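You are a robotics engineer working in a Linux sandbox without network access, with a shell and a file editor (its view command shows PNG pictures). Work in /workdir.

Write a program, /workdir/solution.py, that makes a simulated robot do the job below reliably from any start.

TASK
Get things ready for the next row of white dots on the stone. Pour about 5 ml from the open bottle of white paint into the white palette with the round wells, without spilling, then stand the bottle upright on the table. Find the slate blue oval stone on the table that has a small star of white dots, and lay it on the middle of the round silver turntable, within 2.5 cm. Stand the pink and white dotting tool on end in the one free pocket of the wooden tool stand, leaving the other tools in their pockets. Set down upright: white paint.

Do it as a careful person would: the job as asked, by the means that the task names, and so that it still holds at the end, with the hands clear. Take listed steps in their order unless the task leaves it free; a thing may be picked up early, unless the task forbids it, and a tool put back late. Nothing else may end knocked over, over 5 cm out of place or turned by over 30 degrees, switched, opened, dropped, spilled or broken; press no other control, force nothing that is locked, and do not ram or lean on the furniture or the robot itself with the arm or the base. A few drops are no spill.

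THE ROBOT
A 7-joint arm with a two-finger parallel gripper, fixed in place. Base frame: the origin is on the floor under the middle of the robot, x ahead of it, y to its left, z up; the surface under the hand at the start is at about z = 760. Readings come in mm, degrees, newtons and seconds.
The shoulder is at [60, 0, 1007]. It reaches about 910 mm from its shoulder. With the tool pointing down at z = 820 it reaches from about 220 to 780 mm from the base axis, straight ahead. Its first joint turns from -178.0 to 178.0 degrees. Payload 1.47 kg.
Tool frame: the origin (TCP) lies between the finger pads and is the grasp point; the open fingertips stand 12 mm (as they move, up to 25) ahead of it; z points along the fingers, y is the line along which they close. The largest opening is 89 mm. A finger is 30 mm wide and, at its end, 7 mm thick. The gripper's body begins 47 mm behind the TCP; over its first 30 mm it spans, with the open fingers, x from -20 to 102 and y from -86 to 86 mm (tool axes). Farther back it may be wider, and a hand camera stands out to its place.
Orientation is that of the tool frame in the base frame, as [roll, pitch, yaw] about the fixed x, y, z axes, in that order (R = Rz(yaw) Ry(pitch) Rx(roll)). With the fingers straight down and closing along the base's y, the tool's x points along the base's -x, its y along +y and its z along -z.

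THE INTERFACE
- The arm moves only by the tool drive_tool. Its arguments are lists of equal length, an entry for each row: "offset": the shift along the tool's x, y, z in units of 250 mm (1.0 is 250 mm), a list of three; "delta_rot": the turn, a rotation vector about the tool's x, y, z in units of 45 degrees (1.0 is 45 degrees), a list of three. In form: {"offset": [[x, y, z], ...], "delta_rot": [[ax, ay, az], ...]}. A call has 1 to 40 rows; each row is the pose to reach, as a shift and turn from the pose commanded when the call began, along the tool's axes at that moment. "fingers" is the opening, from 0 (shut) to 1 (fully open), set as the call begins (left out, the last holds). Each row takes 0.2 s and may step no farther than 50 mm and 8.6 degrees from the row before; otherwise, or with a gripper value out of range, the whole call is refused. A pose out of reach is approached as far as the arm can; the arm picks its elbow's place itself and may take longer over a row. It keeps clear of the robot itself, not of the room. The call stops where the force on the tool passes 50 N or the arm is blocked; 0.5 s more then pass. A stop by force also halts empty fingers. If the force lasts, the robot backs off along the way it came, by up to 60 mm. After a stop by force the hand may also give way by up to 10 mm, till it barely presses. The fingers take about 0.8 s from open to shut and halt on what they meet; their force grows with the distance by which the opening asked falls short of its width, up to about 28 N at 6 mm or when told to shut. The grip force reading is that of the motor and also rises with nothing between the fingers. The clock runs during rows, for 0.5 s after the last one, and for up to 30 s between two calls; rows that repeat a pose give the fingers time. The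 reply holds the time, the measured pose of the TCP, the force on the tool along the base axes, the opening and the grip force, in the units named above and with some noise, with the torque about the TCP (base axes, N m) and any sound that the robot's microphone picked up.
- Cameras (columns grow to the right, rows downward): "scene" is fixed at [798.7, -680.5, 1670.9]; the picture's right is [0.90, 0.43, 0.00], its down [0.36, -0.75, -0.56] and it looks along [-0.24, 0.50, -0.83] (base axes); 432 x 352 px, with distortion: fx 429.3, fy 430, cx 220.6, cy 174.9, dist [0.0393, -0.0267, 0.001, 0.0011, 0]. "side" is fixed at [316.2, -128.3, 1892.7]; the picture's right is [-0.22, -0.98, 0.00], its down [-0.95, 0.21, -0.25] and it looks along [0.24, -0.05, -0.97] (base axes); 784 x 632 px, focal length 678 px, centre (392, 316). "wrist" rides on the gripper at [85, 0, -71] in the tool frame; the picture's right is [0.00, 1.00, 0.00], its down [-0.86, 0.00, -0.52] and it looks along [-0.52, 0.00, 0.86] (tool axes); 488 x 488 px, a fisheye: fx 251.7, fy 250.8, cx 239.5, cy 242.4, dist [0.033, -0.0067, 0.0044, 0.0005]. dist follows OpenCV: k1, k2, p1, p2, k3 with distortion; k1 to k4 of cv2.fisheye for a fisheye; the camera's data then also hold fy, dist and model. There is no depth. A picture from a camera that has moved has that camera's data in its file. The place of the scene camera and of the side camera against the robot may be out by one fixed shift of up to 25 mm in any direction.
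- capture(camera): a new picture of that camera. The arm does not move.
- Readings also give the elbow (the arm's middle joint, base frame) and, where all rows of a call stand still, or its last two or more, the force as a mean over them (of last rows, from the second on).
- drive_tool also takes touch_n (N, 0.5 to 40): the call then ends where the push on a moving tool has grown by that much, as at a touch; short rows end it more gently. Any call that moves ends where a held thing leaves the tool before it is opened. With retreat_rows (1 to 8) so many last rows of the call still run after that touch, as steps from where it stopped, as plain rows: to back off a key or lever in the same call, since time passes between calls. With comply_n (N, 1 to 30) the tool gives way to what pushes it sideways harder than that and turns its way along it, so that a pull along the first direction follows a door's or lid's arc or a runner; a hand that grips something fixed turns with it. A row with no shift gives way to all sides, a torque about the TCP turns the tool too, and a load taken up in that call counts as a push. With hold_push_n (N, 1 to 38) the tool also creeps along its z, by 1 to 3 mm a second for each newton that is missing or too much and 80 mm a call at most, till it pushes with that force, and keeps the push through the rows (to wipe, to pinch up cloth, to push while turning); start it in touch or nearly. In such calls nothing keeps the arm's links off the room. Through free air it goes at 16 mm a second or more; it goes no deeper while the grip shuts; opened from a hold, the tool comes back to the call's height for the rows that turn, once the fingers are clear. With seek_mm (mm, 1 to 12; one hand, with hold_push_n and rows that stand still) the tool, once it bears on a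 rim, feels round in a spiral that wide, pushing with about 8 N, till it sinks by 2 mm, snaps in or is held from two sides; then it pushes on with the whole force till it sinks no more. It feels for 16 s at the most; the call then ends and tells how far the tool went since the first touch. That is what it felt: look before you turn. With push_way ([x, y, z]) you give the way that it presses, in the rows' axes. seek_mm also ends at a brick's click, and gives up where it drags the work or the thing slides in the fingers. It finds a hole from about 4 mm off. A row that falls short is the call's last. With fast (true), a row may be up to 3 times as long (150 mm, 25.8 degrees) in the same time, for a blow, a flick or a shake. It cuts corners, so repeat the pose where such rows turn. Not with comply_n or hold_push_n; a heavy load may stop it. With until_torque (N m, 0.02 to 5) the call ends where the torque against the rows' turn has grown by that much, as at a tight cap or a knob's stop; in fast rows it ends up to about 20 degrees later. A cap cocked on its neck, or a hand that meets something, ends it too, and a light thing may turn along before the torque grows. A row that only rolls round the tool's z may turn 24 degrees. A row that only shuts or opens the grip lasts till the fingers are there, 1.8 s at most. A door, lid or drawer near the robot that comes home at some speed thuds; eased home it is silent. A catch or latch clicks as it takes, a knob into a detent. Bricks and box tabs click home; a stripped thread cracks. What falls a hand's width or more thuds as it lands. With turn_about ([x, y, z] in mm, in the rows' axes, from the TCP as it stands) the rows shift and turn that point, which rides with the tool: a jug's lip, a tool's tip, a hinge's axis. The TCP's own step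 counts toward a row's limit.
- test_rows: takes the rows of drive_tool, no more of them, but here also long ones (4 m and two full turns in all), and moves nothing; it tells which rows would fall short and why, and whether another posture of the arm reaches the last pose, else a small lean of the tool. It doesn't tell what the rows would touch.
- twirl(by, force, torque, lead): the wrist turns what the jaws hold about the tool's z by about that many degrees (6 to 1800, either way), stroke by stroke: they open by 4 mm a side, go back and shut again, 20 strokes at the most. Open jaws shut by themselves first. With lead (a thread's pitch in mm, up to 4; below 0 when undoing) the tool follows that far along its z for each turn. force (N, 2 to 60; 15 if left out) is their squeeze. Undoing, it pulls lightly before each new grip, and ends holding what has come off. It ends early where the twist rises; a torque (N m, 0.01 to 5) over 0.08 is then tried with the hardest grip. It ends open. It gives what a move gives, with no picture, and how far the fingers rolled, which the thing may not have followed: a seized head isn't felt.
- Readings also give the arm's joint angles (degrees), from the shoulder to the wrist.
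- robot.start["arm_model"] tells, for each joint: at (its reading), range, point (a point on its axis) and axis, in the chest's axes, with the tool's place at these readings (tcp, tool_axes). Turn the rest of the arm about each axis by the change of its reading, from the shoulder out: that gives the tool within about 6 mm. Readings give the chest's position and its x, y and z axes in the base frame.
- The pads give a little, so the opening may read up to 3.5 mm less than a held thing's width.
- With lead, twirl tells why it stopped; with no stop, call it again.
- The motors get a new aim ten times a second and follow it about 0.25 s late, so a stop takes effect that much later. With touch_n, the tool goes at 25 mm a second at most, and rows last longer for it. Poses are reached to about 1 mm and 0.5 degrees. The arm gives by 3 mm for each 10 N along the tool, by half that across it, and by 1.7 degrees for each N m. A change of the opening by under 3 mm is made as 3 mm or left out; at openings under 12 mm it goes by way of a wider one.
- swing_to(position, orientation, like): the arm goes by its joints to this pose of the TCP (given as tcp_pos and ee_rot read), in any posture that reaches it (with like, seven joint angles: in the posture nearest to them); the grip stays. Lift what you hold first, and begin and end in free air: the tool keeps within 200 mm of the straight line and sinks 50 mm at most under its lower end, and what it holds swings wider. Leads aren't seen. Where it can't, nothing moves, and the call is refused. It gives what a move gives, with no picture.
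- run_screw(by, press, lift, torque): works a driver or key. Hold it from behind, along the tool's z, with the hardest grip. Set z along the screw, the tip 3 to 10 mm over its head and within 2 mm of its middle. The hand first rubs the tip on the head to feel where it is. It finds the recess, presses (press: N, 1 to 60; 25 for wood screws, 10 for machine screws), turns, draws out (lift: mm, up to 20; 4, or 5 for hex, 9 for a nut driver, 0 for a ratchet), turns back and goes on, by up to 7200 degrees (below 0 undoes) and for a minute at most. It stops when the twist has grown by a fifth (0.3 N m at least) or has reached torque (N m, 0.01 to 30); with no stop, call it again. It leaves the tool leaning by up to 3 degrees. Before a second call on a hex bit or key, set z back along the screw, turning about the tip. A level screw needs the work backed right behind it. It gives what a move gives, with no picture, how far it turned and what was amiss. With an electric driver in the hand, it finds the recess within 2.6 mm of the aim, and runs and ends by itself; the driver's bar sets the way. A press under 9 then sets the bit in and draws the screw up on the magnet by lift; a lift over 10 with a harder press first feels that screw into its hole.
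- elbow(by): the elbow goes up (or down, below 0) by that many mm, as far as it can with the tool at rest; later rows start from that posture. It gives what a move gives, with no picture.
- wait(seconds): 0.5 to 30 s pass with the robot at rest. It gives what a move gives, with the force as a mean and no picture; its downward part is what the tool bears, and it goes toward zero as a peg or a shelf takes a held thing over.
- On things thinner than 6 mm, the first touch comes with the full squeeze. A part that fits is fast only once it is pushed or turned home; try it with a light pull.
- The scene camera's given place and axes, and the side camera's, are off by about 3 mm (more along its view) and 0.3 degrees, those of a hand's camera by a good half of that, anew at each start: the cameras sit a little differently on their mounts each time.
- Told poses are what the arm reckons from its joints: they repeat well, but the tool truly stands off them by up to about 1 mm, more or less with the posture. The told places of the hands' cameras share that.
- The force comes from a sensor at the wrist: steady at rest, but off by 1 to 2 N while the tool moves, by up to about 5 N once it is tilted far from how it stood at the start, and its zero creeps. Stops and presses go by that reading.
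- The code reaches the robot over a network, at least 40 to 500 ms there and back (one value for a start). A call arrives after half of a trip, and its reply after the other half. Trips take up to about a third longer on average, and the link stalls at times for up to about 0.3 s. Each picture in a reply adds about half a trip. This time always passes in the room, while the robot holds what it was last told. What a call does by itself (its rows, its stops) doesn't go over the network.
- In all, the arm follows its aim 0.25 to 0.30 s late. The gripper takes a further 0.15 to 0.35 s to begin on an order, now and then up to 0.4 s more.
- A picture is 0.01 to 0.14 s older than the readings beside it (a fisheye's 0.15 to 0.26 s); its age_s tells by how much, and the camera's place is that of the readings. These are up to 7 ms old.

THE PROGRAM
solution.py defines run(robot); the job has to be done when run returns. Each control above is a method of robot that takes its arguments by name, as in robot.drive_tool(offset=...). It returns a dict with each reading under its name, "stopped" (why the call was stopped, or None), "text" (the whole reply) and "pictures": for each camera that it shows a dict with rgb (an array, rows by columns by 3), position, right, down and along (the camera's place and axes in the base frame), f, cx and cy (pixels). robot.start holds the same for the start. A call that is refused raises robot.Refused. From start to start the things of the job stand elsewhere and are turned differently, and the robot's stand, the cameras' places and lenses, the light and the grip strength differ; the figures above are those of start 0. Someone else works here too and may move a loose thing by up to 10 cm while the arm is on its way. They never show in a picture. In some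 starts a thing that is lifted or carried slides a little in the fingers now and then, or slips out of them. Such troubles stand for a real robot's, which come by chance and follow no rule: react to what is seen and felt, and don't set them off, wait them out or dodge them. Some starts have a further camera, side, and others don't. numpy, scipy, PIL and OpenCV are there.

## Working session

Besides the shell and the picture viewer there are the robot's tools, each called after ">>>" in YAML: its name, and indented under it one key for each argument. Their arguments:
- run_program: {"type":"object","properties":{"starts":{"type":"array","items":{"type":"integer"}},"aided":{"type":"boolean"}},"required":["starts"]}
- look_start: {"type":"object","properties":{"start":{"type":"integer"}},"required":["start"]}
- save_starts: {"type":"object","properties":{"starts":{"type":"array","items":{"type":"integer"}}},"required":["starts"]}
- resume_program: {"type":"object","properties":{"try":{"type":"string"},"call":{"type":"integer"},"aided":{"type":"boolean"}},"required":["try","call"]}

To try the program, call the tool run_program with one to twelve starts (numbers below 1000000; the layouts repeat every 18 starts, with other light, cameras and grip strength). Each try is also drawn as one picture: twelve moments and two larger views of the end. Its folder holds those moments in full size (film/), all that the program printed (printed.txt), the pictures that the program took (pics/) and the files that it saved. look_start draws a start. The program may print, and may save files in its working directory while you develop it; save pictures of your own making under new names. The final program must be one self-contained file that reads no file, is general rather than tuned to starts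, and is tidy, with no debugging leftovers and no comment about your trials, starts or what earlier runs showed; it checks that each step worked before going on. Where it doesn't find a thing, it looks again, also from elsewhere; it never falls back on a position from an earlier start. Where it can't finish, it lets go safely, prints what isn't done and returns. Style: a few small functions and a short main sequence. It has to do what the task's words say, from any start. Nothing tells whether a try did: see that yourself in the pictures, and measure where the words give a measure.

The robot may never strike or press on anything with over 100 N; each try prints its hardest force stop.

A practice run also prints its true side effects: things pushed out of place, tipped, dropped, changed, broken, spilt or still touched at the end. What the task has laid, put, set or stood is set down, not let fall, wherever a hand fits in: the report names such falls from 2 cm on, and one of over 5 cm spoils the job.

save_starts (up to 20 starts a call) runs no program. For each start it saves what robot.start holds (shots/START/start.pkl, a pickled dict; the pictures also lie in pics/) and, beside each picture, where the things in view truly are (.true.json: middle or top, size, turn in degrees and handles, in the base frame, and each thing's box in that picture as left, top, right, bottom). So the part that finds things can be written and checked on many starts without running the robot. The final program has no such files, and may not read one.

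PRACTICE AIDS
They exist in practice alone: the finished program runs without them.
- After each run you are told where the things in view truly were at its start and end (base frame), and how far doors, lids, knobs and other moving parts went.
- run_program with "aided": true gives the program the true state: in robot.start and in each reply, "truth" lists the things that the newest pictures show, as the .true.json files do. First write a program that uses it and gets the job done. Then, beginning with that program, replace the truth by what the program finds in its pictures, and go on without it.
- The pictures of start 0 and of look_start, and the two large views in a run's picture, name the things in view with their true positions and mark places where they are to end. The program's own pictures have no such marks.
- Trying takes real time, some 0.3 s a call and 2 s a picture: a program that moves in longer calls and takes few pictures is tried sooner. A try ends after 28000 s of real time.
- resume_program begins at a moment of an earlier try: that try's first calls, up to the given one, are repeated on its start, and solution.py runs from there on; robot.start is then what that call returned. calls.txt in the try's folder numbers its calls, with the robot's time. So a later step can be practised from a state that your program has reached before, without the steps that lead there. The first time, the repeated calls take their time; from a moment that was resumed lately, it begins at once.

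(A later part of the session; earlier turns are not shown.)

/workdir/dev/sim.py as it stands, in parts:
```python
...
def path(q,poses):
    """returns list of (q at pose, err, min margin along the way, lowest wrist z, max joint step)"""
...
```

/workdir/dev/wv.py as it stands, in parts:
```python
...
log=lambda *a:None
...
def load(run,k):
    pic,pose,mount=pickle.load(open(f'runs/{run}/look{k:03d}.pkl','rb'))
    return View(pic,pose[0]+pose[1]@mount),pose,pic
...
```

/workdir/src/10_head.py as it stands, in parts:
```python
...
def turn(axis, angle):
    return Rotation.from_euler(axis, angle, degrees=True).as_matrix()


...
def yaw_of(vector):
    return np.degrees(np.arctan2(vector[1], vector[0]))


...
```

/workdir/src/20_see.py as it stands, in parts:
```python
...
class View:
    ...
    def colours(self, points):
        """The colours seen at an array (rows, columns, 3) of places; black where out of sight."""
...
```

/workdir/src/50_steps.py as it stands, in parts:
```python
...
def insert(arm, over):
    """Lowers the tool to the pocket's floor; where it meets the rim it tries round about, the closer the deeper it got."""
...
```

```bash
cd /workdir && cat runs/035_start1013/printed.txt; ls runs/035_start1013 | head -20; grep -v "^ *[0-9.]* look" runs/035_start1013/log.txt | sed -n 1,400p | awk '$2=="tilt"||$2=="gauge"||$2=="mouth"||$2=="rim"' | paste - - - - | sed 's/  */ /g' | cut -c1-170 | tail -50
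```

```text
calls.txt
film
film.png
log.txt
look001.pkl
look002.pkl
look003.pkl
look004.pkl
look005.pkl
look006.pkl
look007.pkl
look008.pkl
look009.pkl
look010.pkl
look011.pkl
look012.pkl
look013.pkl
look014.pkl
look015.pkl
look016.pkl
 34.2 mouth [-0.14 0.32 -0.17] 0.99	 40.5 mouth [-1.03 -0.01 0.44] 0.92	 43.5 mouth [-1.27 -0.07 0.63] 0.84	 43.5 rim [-0.63 1.55 0. ] 0.60
 43.5 gauge 10.20 0.69 0.39	 43.5 tilt 72.00 poured 0.00	 45.6 mouth [-1.45 -0.27 1. ] 0.83	 45.6 rim [-0.64 1.73 0. ] 0.51
 45.6 gauge 10.10 0.72 0.46	 45.6 tilt 73.20 poured 0.00	 47.6 mouth [-1.46 -0.2 0.96] 0.73	 47.6 rim [-0.44 2.31 0. ] 0.52
 47.6 gauge 10.00 0.69 0.44	 47.6 tilt 74.29 poured 0.00	 49.7 mouth [-1.82 -0.52 1.68] 0.69	 49.7 rim [-0.61 2.16 0. ] 0.56
 49.7 gauge 9.80 0.75 0.39	 49.7 tilt 75.27 poured 0.00	 51.6 mouth [-2.06 -0.62 2.19] 0.67	 51.6 rim [-0.29 2.14 0. ] 0.47
 51.6 gauge 10.00 0.73 0.40	 51.6 tilt 76.17 poured 0.00	 53.6 mouth [-2.29 -0.61 2.5 ] 0.66	 53.6 rim [-0.47 2.15 0. ] 0.50
 53.6 gauge 9.80 0.75 0.38	 53.6 tilt 76.98 poured 0.00	 55.8 mouth [-2.71 -0.59 3.14] 0.62	 55.8 rim [-0.06 2.17 0. ] 0.48
 55.8 gauge 9.80 0.76 0.34	 55.8 tilt 77.71 poured 0.00	 57.8 mouth [-2.36 -0.58 2.77] 0.60	 57.8 rim [-0.52 2.24 0. ] 0.47
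 57.8 gauge 9.30 0.82 0.33	 57.8 tilt 78.37 poured 0.00	 59.8 mouth [-2.96 -0.26 4.05] 0.60	 59.8 rim [-0.43 2.28 0. ] 0.46
 59.8 gauge 9.30 0.77 0.27	 59.8 tilt 78.98 poured 0.00	 61.9 mouth [-2.94 -0.29 4.12] 0.59	 61.9 rim [-0.29 2.47 0. ] 0.47
 61.9 gauge 9.10 0.77 0.22	 61.9 tilt 79.52 poured 0.00	 63.9 mouth [-2.76 -0.53 3.25] 0.59	 63.9 rim [-0.12 2.49 0. ] 0.48
 63.9 gauge 9.20 0.76 0.20	 63.9 tilt 80.02 poured 0.00	 65.9 mouth [-2.4 -0.54 2.7 ] 0.61	 65.9 rim [-0.52 2.35 0. ] 0.48
 65.9 gauge 9.10 0.77 0.19	 65.9 tilt 80.47 poured 0.00	 68.0 mouth [-2.35 -0.62 2.68] 0.62	 68.0 rim [0.14 2.37 0. ] 0.59
 68.0 gauge 9.10 0.76 0.19	 68.0 tilt 80.92 poured 0.00	 70.0 mouth [-2.16 -0.62 2.31] 0.61	 70.0 rim [0.1 2.58 0. ] 0.53
 70.0 gauge 9.10 0.77 0.17	 70.0 tilt 81.37 poured 0.00	 72.1 mouth [-2.56 -0.72 3.16] 0.62	 72.1 rim [-0.23 2.46 0. ] 0.53
 72.1 gauge 8.90 0.75 0.12	 72.1 tilt 81.82 poured 0.00	 74.7 mouth [-2.61 -0.86 3.05] 0.62	 74.7 rim [-0.25 2.67 0. ] 0.56
 74.7 gauge 8.80 0.72 0.12	 74.7 tilt 82.27 poured 0.00	 76.8 mouth [-2.25 -0.55 2.44] 0.62	 76.8 rim [-0.2 2.49 0. ] 0.49
 76.8 gauge 8.70 0.72 0.14	 76.8 tilt 82.72 poured 0.00	 78.8 mouth [-2.28 -0.52 2.58] 0.67	 78.8 rim [0.04 2.61 0. ] 0.50
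 78.8 gauge 8.90 0.69 0.16	 78.8 tilt 83.17 poured 0.00	 80.9 mouth [-2.17 -0.56 2.39] 0.68	 80.9 rim [0.26 2.5 0. ] 0.51
 80.9 gauge 8.70 0.70 0.17	 80.9 tilt 83.62 poured 0.00	 82.9 mouth [-2.38 -0.53 2.53] 0.69	 82.9 rim [0.41 2.4 0. ] 0.50
 82.9 gauge 8.40 0.67 0.14	 82.9 tilt 84.07 poured 0.00	 85.0 mouth [-2.46 -0.59 2.74] 0.66	 85.0 rim [0.15 2.43 0. ] 0.48
 85.0 gauge 8.30 0.69 0.17	 85.0 tilt 84.52 poured 0.00	 87.0 mouth [-2.83 -0.37 3.69] 0.60	 87.0 rim [-0.03 2.54 0. ] 0.50
 87.0 gauge 8.20 0.68 0.16	 87.0 tilt 84.97 poured 0.00	 89.1 mouth [-3.16 -0.37 4.25] 0.57	 89.1 rim [0.22 2.73 0. ] 0.51
 89.1 gauge 8.20 0.69 0.14	 89.1 tilt 85.42 poured 0.00	 91.2 mouth [-3.05 -0.24 4.13] 0.58	 91.2 rim [-0.19 2.3 0. ] 0.52
 91.2 gauge 8.00 0.73 0.21	 91.2 tilt 85.87 poured 0.00	 93.2 mouth [-3.24 -0.27 4.47] 0.56	 93.2 rim [-0.23 2.81 0. ] 0.51
 93.2 gauge 8.00 0.74 0.18	 93.2 tilt 86.32 poured 0.00	 95.3 mouth [-3.1 -0.32 4.3 ] 0.62	 95.3 rim [-0.11 2.74 0. ] 0.52
 95.3 gauge 8.00 0.76 0.19	 95.3 tilt 86.77 poured 0.00	 97.4 mouth [-2.92 -0.48 4.08] 0.63	 97.4 rim [0. 2.49 0. ] 0.53
 97.4 gauge 8.70 0.76 0.18	 97.4 tilt 87.22 poured 0.00	 99.5 mouth [-3.16 -0.35 4.48] 0.66	 99.5 rim [0.02 2.68 0. ] 0.53
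 99.5 gauge 8.00 0.49 0.46	 99.5 tilt 87.67 poured 0.00	101.6 mouth [-4.07 -0.73 6.53] 0.53	101.6 rim [-0.46 2.86 0. ] 0.55
101.6 gauge 9.10 0.78 0.62	101.6 tilt 88.12 poured 0.00	103.7 mouth [-3.22 -0.33 4.44] 0.69	103.7 rim [-0.51 2.97 0. ] 0.62
103.7 gauge 8.00 0.86 0.71	103.7 tilt 88.57 poured 0.00	105.7 mouth [-3.18 -0.34 4.4 ] 0.69	105.7 rim [-0.21 2.05 0. ] 0.58
105.7 gauge 10.10 0.45 0.17	105.7 tilt 89.02 poured 0.00	107.6 mouth [-3.19 -0.28 4.51] 0.70	107.6 rim [1.14 2.75 0. ] 0.60
107.6 gauge 9.50 0.43 0.19	107.6 tilt 89.47 poured 0.00	109.6 mouth [-3.24 -0.33 4.62] 0.71	109.6 rim [0.38 2.5 0. ] 0.67
109.6 gauge 13.60 0.50 0.12	109.6 tilt 89.92 poured 2.04	111.7 gauge 9.80 0.48 0.11	111.7 tilt 89.92 poured 2.34
113.5 gauge 10.10 0.46 0.17	113.5 tilt 90.37 poured 2.64	115.2 gauge 10.00 0.45 0.14	115.2 tilt 90.82 poured 2.94
117.0 gauge 9.80 0.49 0.16	117.0 tilt 91.27 poured 3.24	118.7 gauge 9.80 0.51 0.19	118.7 tilt 91.72 poured 0.00
120.5 mouth [-3.41 -0.32 4.87] 0.67	120.5 rim [-0.06 2.52 0. ] 0.71	120.5 gauge 9.70 0.52 0.21	120.5 tilt 92.17 poured 0.00
122.5 mouth [-3.29 -0.33 4.61] 0.64	122.5 rim [0.08 2.18 0. ] 0.71	122.5 gauge 9.90 0.49 0.14	122.5 tilt 92.62 poured 0.00
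124.5 mouth [-3.37 -0.34 4.73] 0.69	124.5 rim [0.32 2.37 0. ] 0.68	124.5 gauge 9.80 0.47 0.17	124.5 tilt 93.07 poured 0.00
126.6 mouth [-4.56 -0.74 7.97] 0.59	126.6 rim [0.67 3.35 0. ] 0.73	126.6 gauge 12.20 0.69 0.24	126.6 tilt 93.52 poured 1.12
128.6 mouth [-4.33 -0.71 6.82] 0.58	128.6 rim [0.2 2.41 0. ] 0.75	128.6 gauge 11.00 0.71 0.24	128.6 tilt 93.52 poured 0.33
130.7 mouth [-4.78 -0.63 8.08] 0.58	130.7 rim [0.3 2.75 0. ] 0.74	130.7 gauge 11.60 0.72 0.30	130.7 tilt 93.97 poured 0.72
132.7 mouth [-5.12 -0.66 8.69] 0.57	132.7 rim [-0.1 2.66 0. ] 0.73	132.7 gauge 11.60 0.70 0.28	132.7 tilt 94.42 poured 0.72
134.8 mouth [-3.64 -0.37 5.12] 0.59	134.8 rim [-0.32 1.5 0. ] 0.77	134.8 gauge 13.50 0.72 0.80	134.8 tilt 94.87 poured 3.22
136.9 gauge 21.00 0.63 0.38	136.9 tilt 94.87 poured 5.72		
```

```bash
cd /workdir && cat dev/wv2.py dev/lm.py; python dev/wv2.py 6 035_start1013:0,0:9,20,30,34,35,36,37,38,39,40,41,42,43,44,45,46,47,48,49,50,51,53,54,55 2>&1 | tail -3
```

```text
# wv2.py cols RUN:x,y:looks : rectified wells only, turned so that the far side is up
import sys; sys.path.insert(0,'dev')
from wv import *
n=int(sys.argv[1]); ims=[]
for a in sys.argv[2:]:
    run,xy,ks=a.split(':'); c=np.array([*map(float,xy.split(',')),PALETTE_TOP])
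    for k in rng(ks):
        v,pose,pic=load(run,k); far=yaw_of(c-v.eye)
        x,y=np.meshgrid(*[np.arange(-24,24,0.32)]*2)
        im=v.colours(c+np.dstack([-y,-x,0*x])@turn('z',far).T)
        lo,hi=np.percentile(im,[0.5,90]); im=Image.fromarray(np.clip((im-lo*.8)/(hi*1.15-lo*.8)*255,0,255).astype('u1'))
        ImageDraw.Draw(im).text((2,138),f'{run[9:]}:{k} {np.degrees(np.arccos((pose[1]@HOLD[2])[2])):.1f}',fill=(255,255,0)); ims.append(im)
w,h=ims[0].size; M=Image.new('RGB',(w*min(n,len(ims)),h*((len(ims)+n-1)//n)))
for k,i in enumerate(ims): M.paste(i,(w*(k%n),h*(k//n)))
M.save('v/m.png')
# lm.py cols scale crop  run:look ...
import sys,pickle,numpy as np
from PIL import Image,ImageDraw
n,scale,crop=int(sys.argv[1]),float(sys.argv[2]),sys.argv[3]
ims=[]
for a in sys.argv[4:]:
    run,ks=a.split(':')
    for k in ks.split(','):
      for k in (range(int(k.split('-')[0]),int(k.split('-')[1])+1) if '-' in k else [int(k)]):
        im=Image.fromarray(np.array(pickle.load(open(f'runs/{run}/look{k:03d}.pkl','rb'))[0]['rgb'],'u1'))
        if crop!='-': im=im.crop(tuple(map(int,crop.split(','))))
        im=im.resize((int(im.width*scale),int(im.height*scale)),Image.BICUBIC); ImageDraw.Draw(im).text((3,3),f'{run[4:]}:{k}',fill=(255,255,0)); ims.append(im)
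w,h=ims[0].size; M=Image.new('RGB',(w*min(n,len(ims)),h*((len(ims)+n-1)//n)))
for k,i in enumerate(ims): M.paste(i,(w*(k%n),h*(k//n)))
M.save('v/m.png')
  lo,hi=np.percentile(im,[0.5,90]); im=Image.fromarray(np.clip((im-lo*.8)/(hi*1.15-lo*.8)*255,0,255).astype('u1'))
/workdir/dev/wv2.py:11: RuntimeWarning: invalid value encountered in cast
  lo,hi=np.percentile(im,[0.5,90]); im=Image.fromarray(np.clip((im-lo*.8)/(hi*1.15-lo*.8)*255,0,255).astype('u1'))
```

```bash
cd /workdir && grep -h "palette" runs/035_start1013/log.txt runs/035_start1023/log.txt
```

```text
 13.4 palette (array([542.07, 358.51, 772.5 ]), 184.0)
 37.6 palette (array([542.16, 357.29, 772.5 ]), 184.0)
 23.0 palette (array([774.56, 253.72, 772.5 ]), 262.5)
 54.0 palette (array([774.51, 253.3 , 772.5 ]), 262.5)
```

```bash
cd /workdir && python dev/wv2.py 8 035_start1013:542,359:9,20,30,34-55 035_start1023:774.5,253.3:15,30,44-63 2>&1 | tail -3
```

```text
(no output)
```

View /workdir/v/m.png

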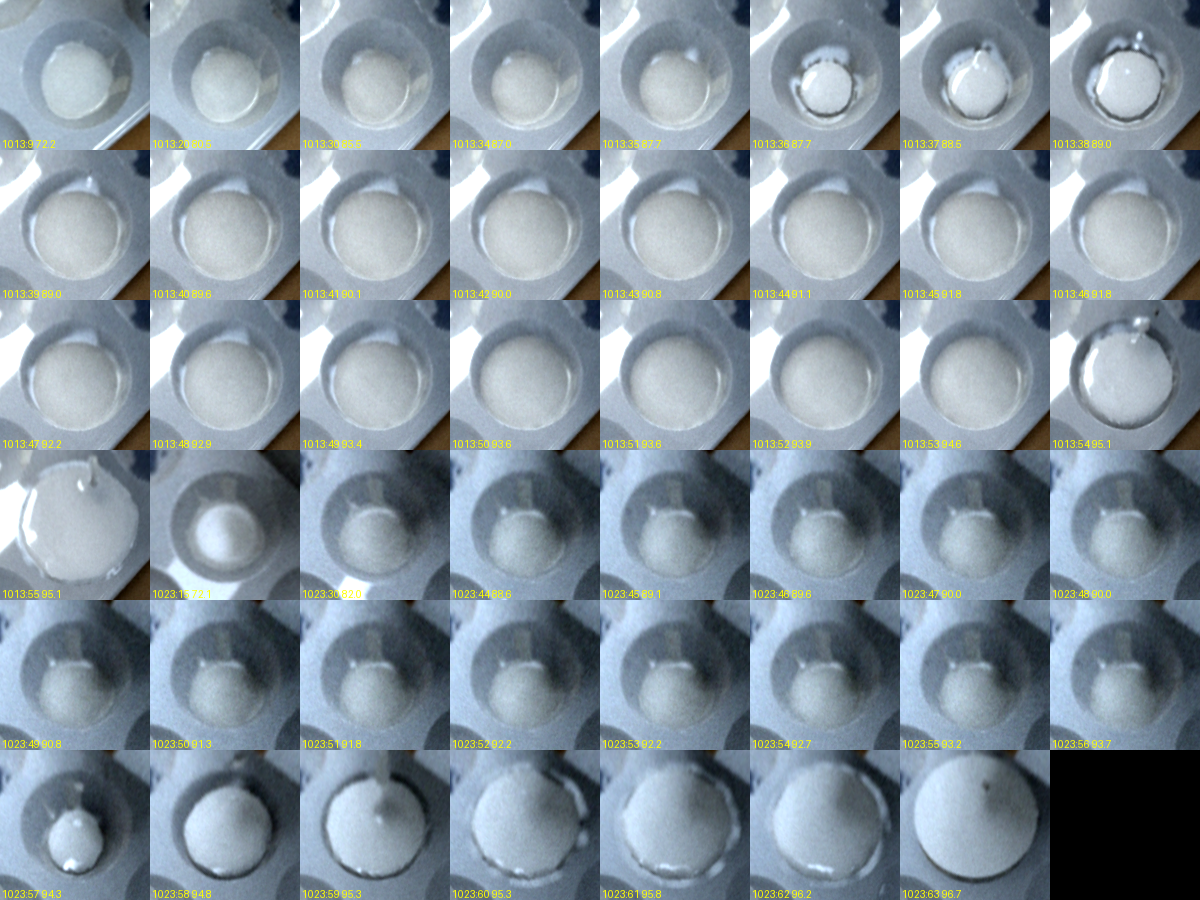

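```bash
cd /workdir && python dev/lm.py 5 1.6 150,60,340,230 035_start1013:34-41,44,47,49-56 035_start1023:56-62; ls dev; cat dev/resume.py dev/x5.py
```

```text
base.py
build.sh
cam.py
dump.sh
e1.py
e2.py
e3.py
e4.py
ed.py
kin.py
lm.py
mont.py
pm.py
pv.py
resume.py
sim.py
sum.py
t1.py
t10.py
t11.py
t12.py
t13.py
t14.py
t15.py
t16.py
t17.py
t18.py
t19.py
t2.py
t3.py
t4.py
t5.py
t6.py
t7.py
t8.py
t9.py
tail.py
wv.py
wv2.py
x1.py
x2.py
x3.py
x4.py
x5.py
x6.py
def resumed(robot, start, run):
    arm = Arm.__new__(Arm)
    arm.robot, arm.way_back = robot, None
    arm.joints = Joints(pickle.load(open(f'/workdir/shots/{start}/start.pkl', 'rb')))
    arm.mount = pickle.load(open(f'/workdir/runs/{run}/look001.pkl', 'rb'))[2]
    arm.note(robot.start)
    return arm
def run(robot):
    """practice only: empty the bottle on the table"""
    arm = resumed(robot, START, RUN); arm.source = None
    spot = at_height(SPOT, 772.5)
    arm.drive(between(arm.pose, pouring(spot, 55, rise=90)))
    arm.drive(between(arm.pose, pouring(spot, 125, rise=90), 15))
    arm.note(robot.wait(seconds=20))
```

View /workdir/v/m.png

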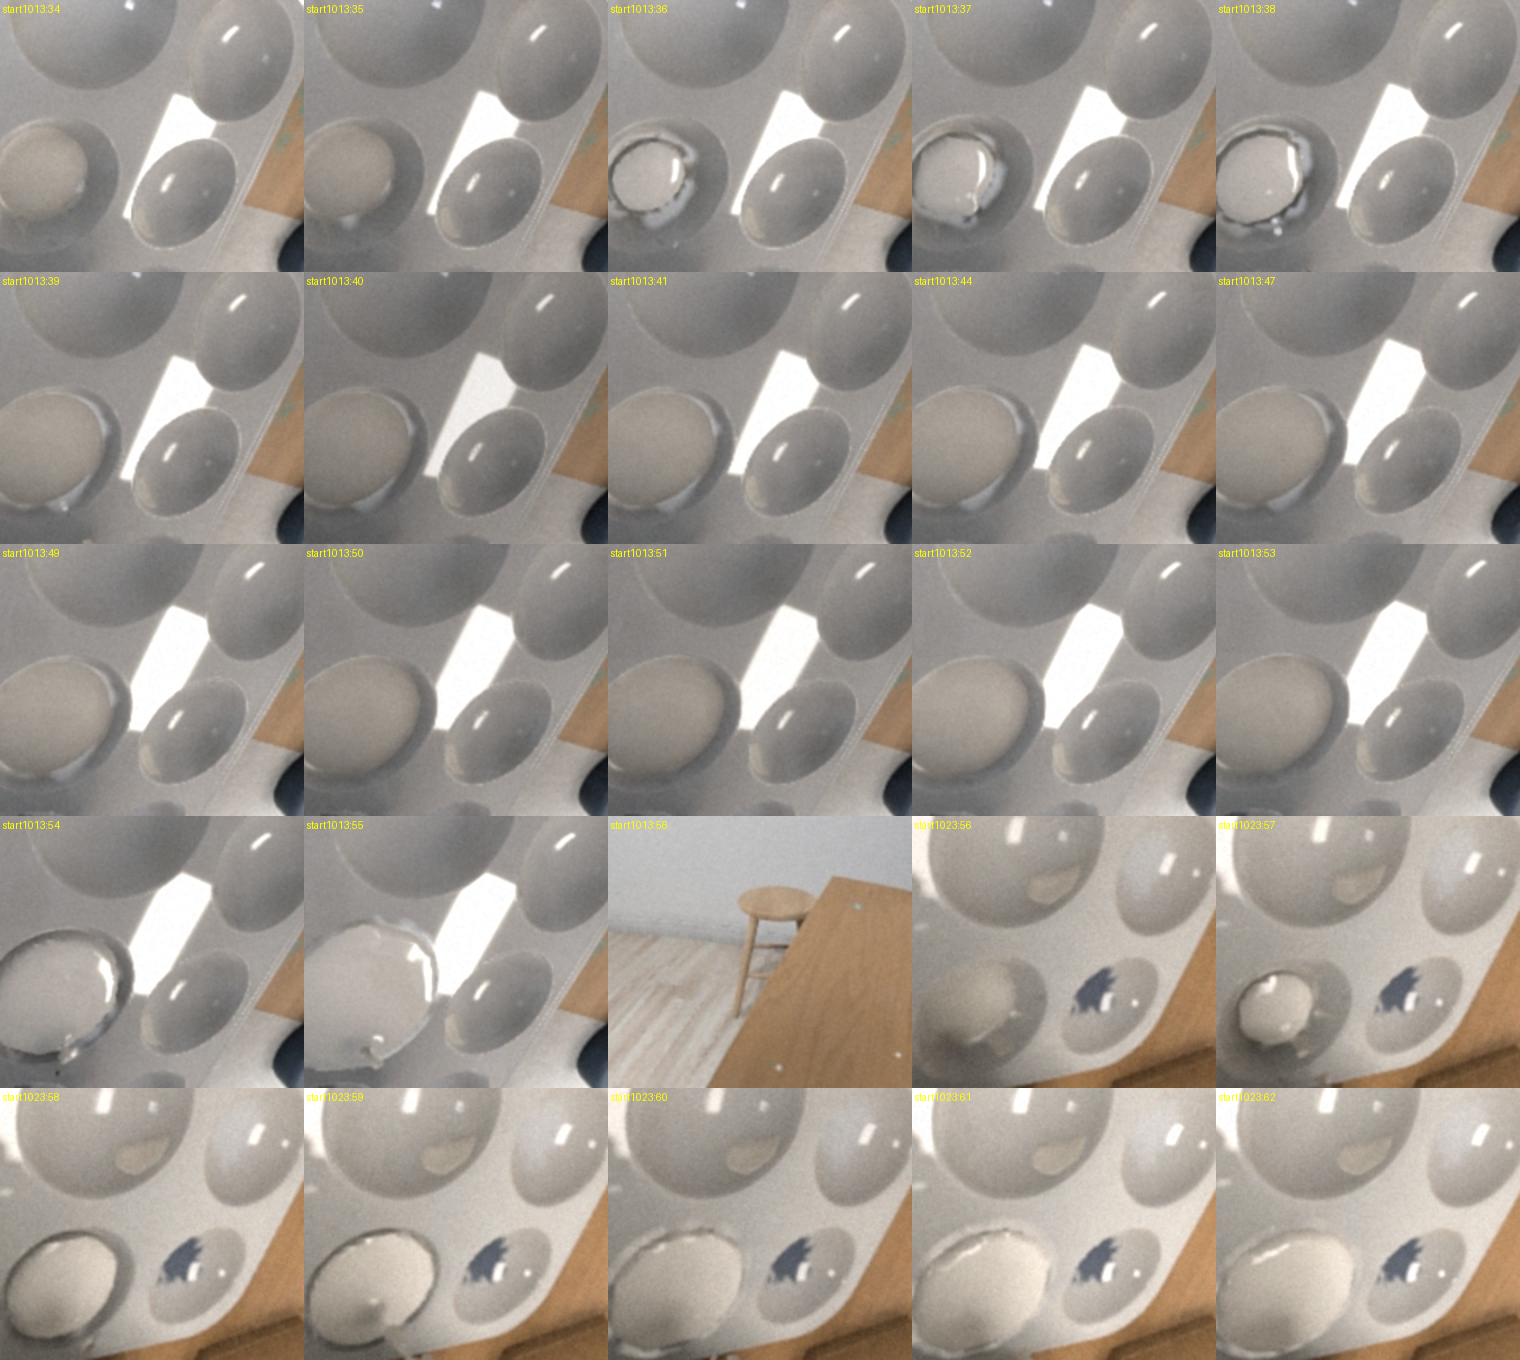

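View /workdir/runs/035_start1013/film.png

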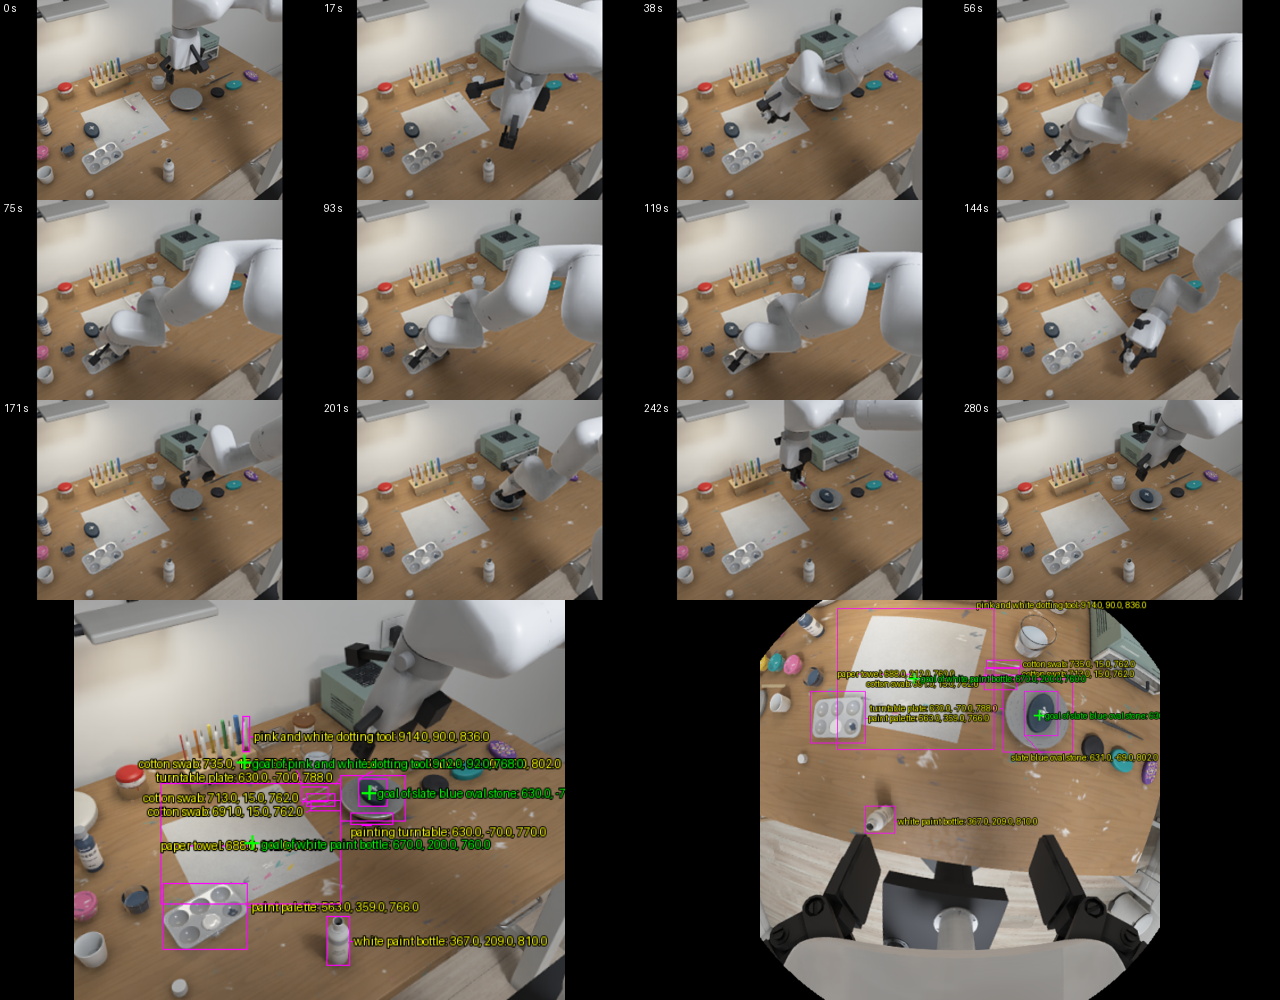

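```bash
cd /workdir && ls runs/035_start1013/film; sed -n '85,135p' runs/035_start1013/calls.txt | cut -c1-150; ls runs | tr '\n' ' '
```

```text
00_0s.png
01_17s.png
02_38s.png
03_56s.png
04_75s.png
05_93s.png
06_119s.png
07_144s.png
08_171s.png
09_201s.png
10_242s.png
11_280s.png
85 105.9 s capture
86 107.6 s drive_tool
87 107.8 s capture
88 109.6 s drive_tool
89 109.8 s capture
90 111.7 s drive_tool
91 112.0 s capture
92 113.5 s drive_tool
93 113.7 s capture
94 115.2 s drive_tool
95 115.5 s capture
96 117.0 s drive_tool
97 117.2 s capture
98 118.7 s drive_tool
99 119.0 s capture
100 120.5 s drive_tool
101 120.7 s capture
102 122.5 s drive_tool
103 122.7 s capture
104 124.5 s drive_tool
105 124.8 s capture
106 126.6 s drive_tool
107 126.8 s capture
108 128.6 s drive_tool
109 128.9 s capture
110 130.7 s drive_tool
111 130.9 s capture
112 132.7 s drive_tool
113 133.0 s capture
114 134.8 s drive_tool
115 135.0 s capture
116 136.9 s drive_tool
117 137.1 s capture
118 140.2 s drive_tool
119 143.8 s drive_tool
120 151.7 s drive_tool
121 153.4 s drive_tool
122 155.2 s drive_tool
123 156.8 s drive_tool
124 157.1 s capture
125 159.7 s drive_tool
126 163.3 s swing_to
127 165.3 s drive_tool
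128 167.7 s drive_tool
129 167.9 s capture
130 170.6 s drive_tool
131 170.9 s capture
132 173.8 s drive_tool
133 174.1 s capture
134 177.8 s drive_tool
135 178.0 s capture
002_start0 003_start0 004_start10 005_start10 007_start28 007_start46 007_start64 007_start82 008_start0 008_start1 008_start11 008_start12 008_start2 008_start3 008_start4 008_start5 008_start6 008_start7 008_start8 008_start9 009_start0 009_start11 009_start5 010_start0 010_start5 011_start0 012_start0 013_start0 014_start0 015_start0 016_start0 017_start0 018_start0 019_start1 019_start2 019_start3 019_start4 019_start6 019_start7 020_start3 021_start3 022_start3 023_start2 024_start2 025_start2 026_start0 026_start1 026_start2 026_start3 026_start4 026_start6 027_start1 027_start13 027_start14 027_start5 028_start5 029_start5 030_start14 031_start14 032_start1008 032_start1009 032_start1010 032_start1011 032_start1012 032_start1014 032_start1015 032_start1016 032_start1017 032_start1018 032_start1019 032_start1020 033_start1015 034_start1019 035_start1010 035_start1012 035_start1013 035_start1014 035_start1015 035_start1017 035_start1021 035_start1022 035_start1023 035_start1024 035_start1025 035_start1026 
```

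```bash
cd /workdir && cat dev/wv.py | head -30; cat > dev/pours.py <<'E'
# pours.py N RUNGLOB... : last N dose looks of each run, rectified
import sys,glob,re; sys.path.insert(0,'dev')
from wv import *
def info(d):
    L=open(d+'/log.txt').read().splitlines(); look=0; ks=[]; well=None; rims=[]; t=[]
    for l in L:
        w=l.split()
        if w[1]=='look': look=int(w[2])
        elif w[1]=='palette' and 'array' in l: well=np.array([float(x) for x in re.findall(r'-?\d+\.\d*',l[6:])[:3]]); 
        elif w[1]=='rim': rims.append([float(x) for x in re.findall(r'-?\d+\.\d*',l[6:])[:3]])
        elif w[1]=='tilt': ks.append(look); t.append((float(w[0]),float(w[2]),float(w[4]))); W=well
    return (ks,t,W+np.median(rims[-9:],0)) if ks else None
def rect(v,c,half=24,step=0.32):
    far=yaw_of(c-v.eye); x,y=np.meshgrid(*[np.arange(-half,half,step)]*2)
    return v.colours(c+np.dstack([-y,-x,0*x])@turn('z',far).T)
if __name__=='__main__':
    n=int(sys.argv[1]); rows=[]
    for g in sys.argv[2:]:
      for d in sorted(glob.glob('runs/'+g+'*')):
        I=info(d)
        if not I: continue
        ks,t,c=I; row=[]
        for k,tt in list(zip(ks,t))[-n:]:
            v,pose,pic=load(d[5:],k); im=rect(v,c,24,0.38)
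            lo,hi=np.percentile(im,[0.5,90]); im=Image.fromarray(np.clip((im-lo*.8)/(hi*1.15-lo*.8)*255,0,255).astype('u1'))
            ImageDraw.Draw(im).text((1,115),f'{d[14:]}:{k} {tt[1]:.1f} {tt[2]:.1f}',fill=(255,255,0)); row.append(im)
        rows.append(row)
    w,h=rows[0][0].size; M=Image.new('RGB',(w*n,h*len(rows)))
    for j,row in enumerate(rows):
        for k,i in enumerate(row): M.paste(i,(w*k,h*j))
    M.save('v/m.png')
E
python dev/pours.py 10 032
```

```text
# wv.py cols RUN x,y looks : rectified views of the well + mouth crop
import sys,pickle,glob,numpy as np
sys.path.insert(0,'dev')
exec(''.join(open(f).read() for f in sorted(glob.glob('src/[1-4]*.py'))))
log=lambda *a:None
from PIL import Image,ImageDraw
def load(run,k):
    pic,pose,mount=pickle.load(open(f'runs/{run}/look{k:03d}.pkl','rb'))
    return View(pic,pose[0]+pose[1]@mount),pose,pic
def rng(ks):
    for k in ks.split(','):
        yield from (range(int(k.split('-')[0]),int(k.split('-')[1])+1) if '-' in k else [int(k)])
if __name__=='__main__':
  n=int(sys.argv[1]); ims=[]
  for a in sys.argv[2:]:
    run,xy,ks=a.split(':'); c=np.array([*map(float,xy.split(',')),0])
    for k in rng(ks):
        v,pose,pic=load(run,k)
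        im=v.colours(v.plan(PALETTE_TOP-1,23,0.2,c))[::-1]
        lo,hi=np.percentile(im,[0.5,99]); im=Image.fromarray(np.clip((im-lo*.8)/(hi-lo*.8)*255,0,255).astype('u1'))
        m=Image.fromarray(np.array(pic['rgb'],'u1')).crop((185,205,301,300)).resize((231,189),Image.BICUBIC)
        t=Image.new('RGB',(231,420)); t.paste(im,(0,0)); t.paste(m,(0,231))
        tilt=np.degrees(np.arccos((pose[1]@HOLD[2])[2]))
        ImageDraw.Draw(t).text((3,3),f'{run[4:]}:{k} {tilt:.1f}',fill=(255,0,0)); ims.append(t)
  w,h=ims[0].size; M=Image.new('RGB',(w*min(n,len(ims)),h*((len(ims)+n-1)//n)))
  for k,i in enumerate(ims): M.paste(i,(w*(k%n),h*(k//n)))
  M.save('v/m.png')
```

View /workdir/v/m.png

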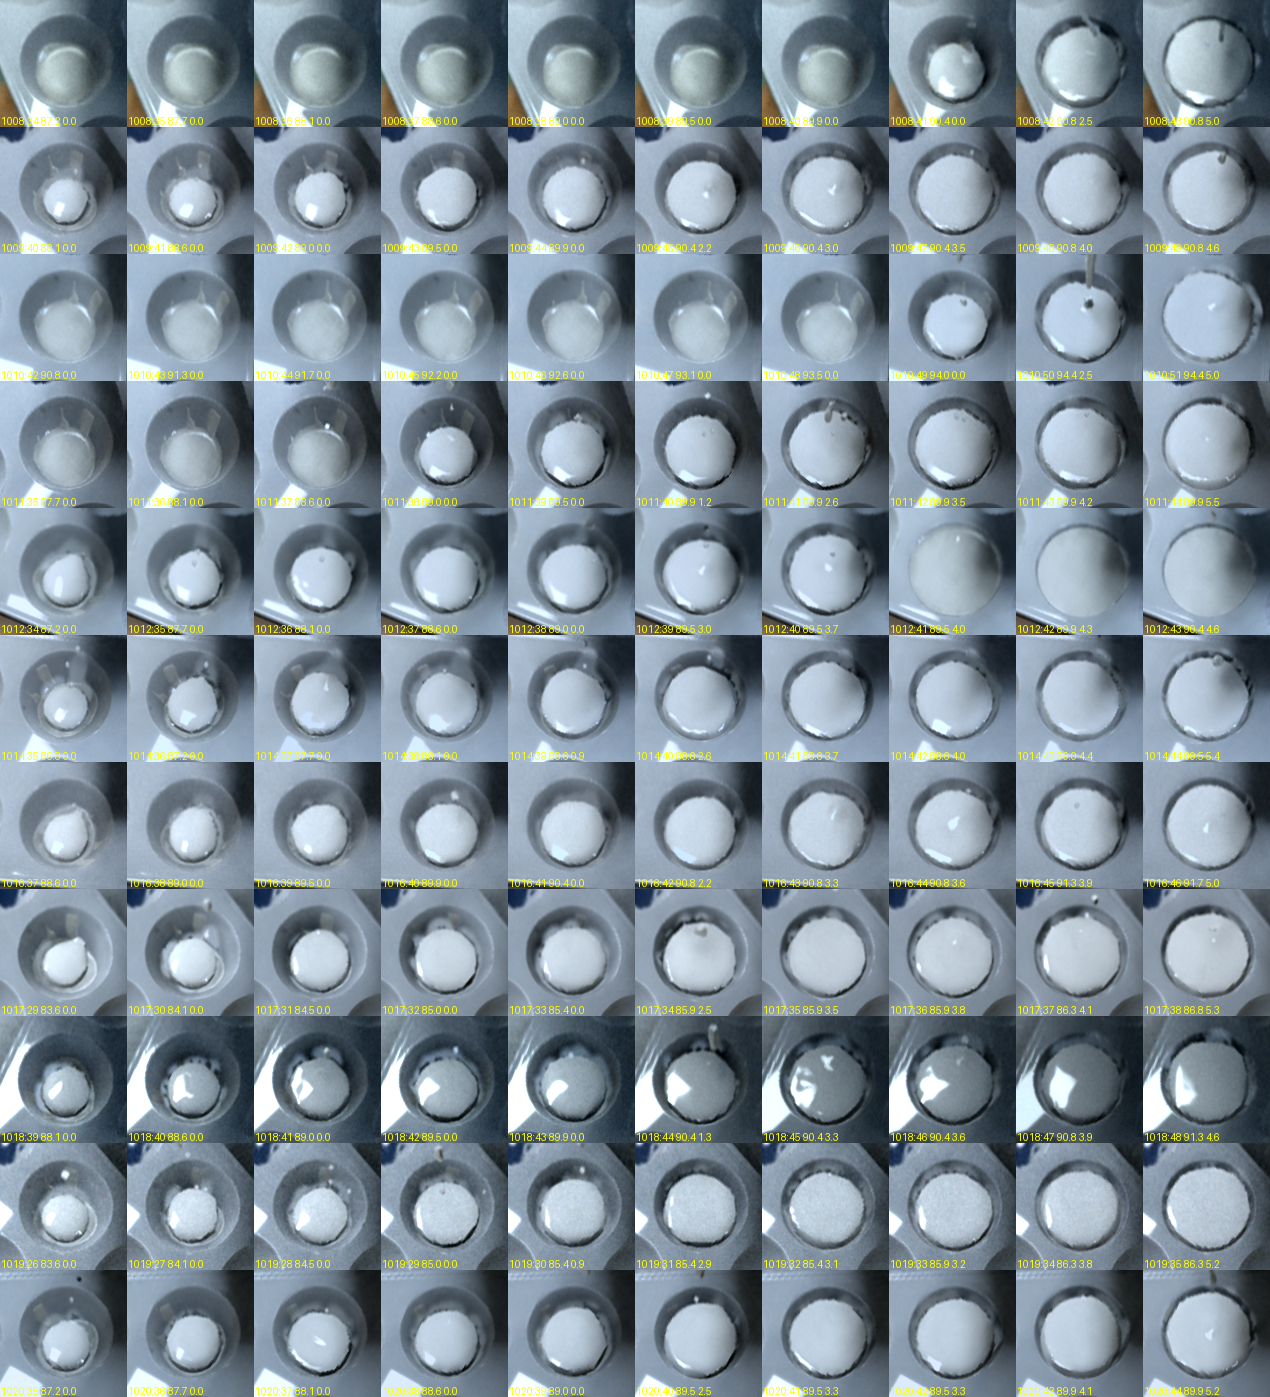

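```bash
cd /workdir && python dev/pours.py 11 035
```

```text
(no output)
```

View /workdir/v/m.png

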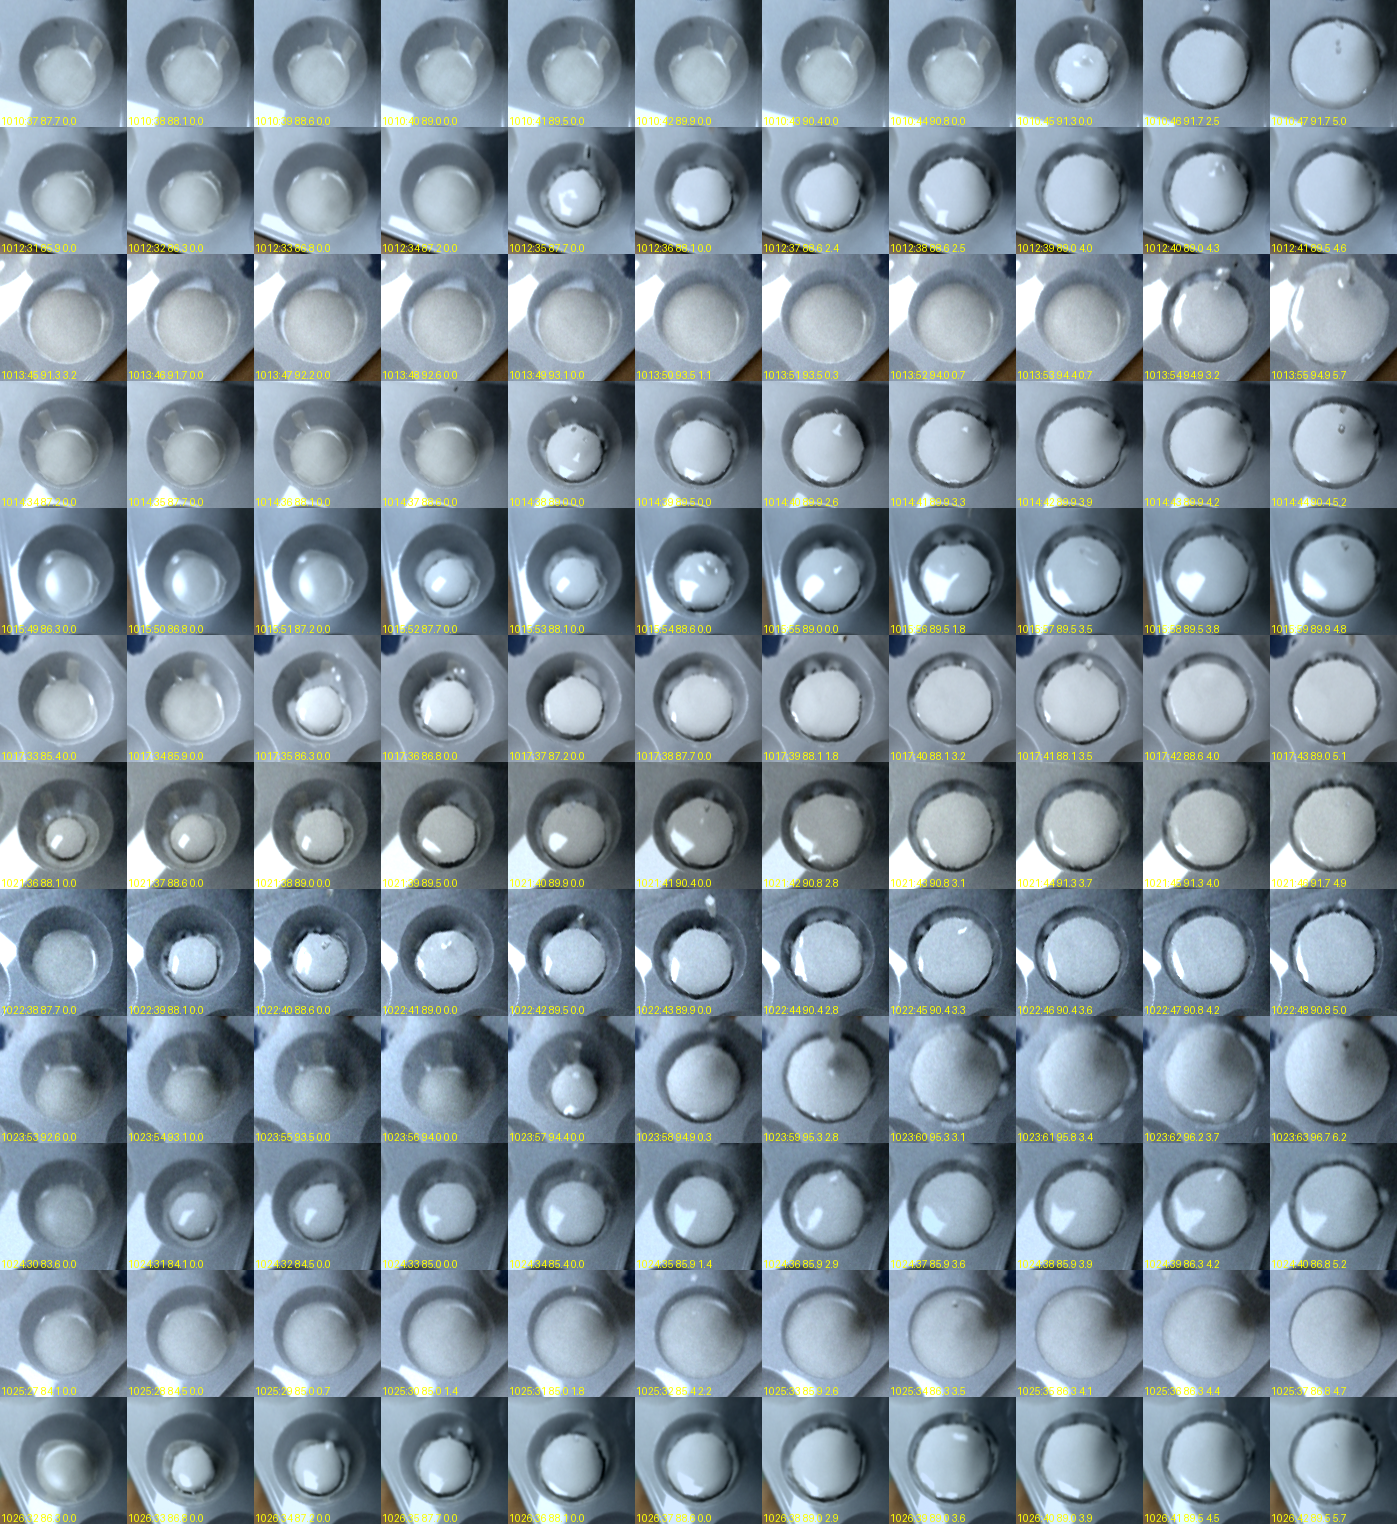

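```bash
cd /workdir && python dev/lm.py 6 1.7 160,170,310,320 035_start1013:20,30,34,36,38,39,41,44,47,50,53,54 035_start1023:30,45,50,54,56,58 035_start1021:25,30,34,36,40,45
```

```text
(no output)
```

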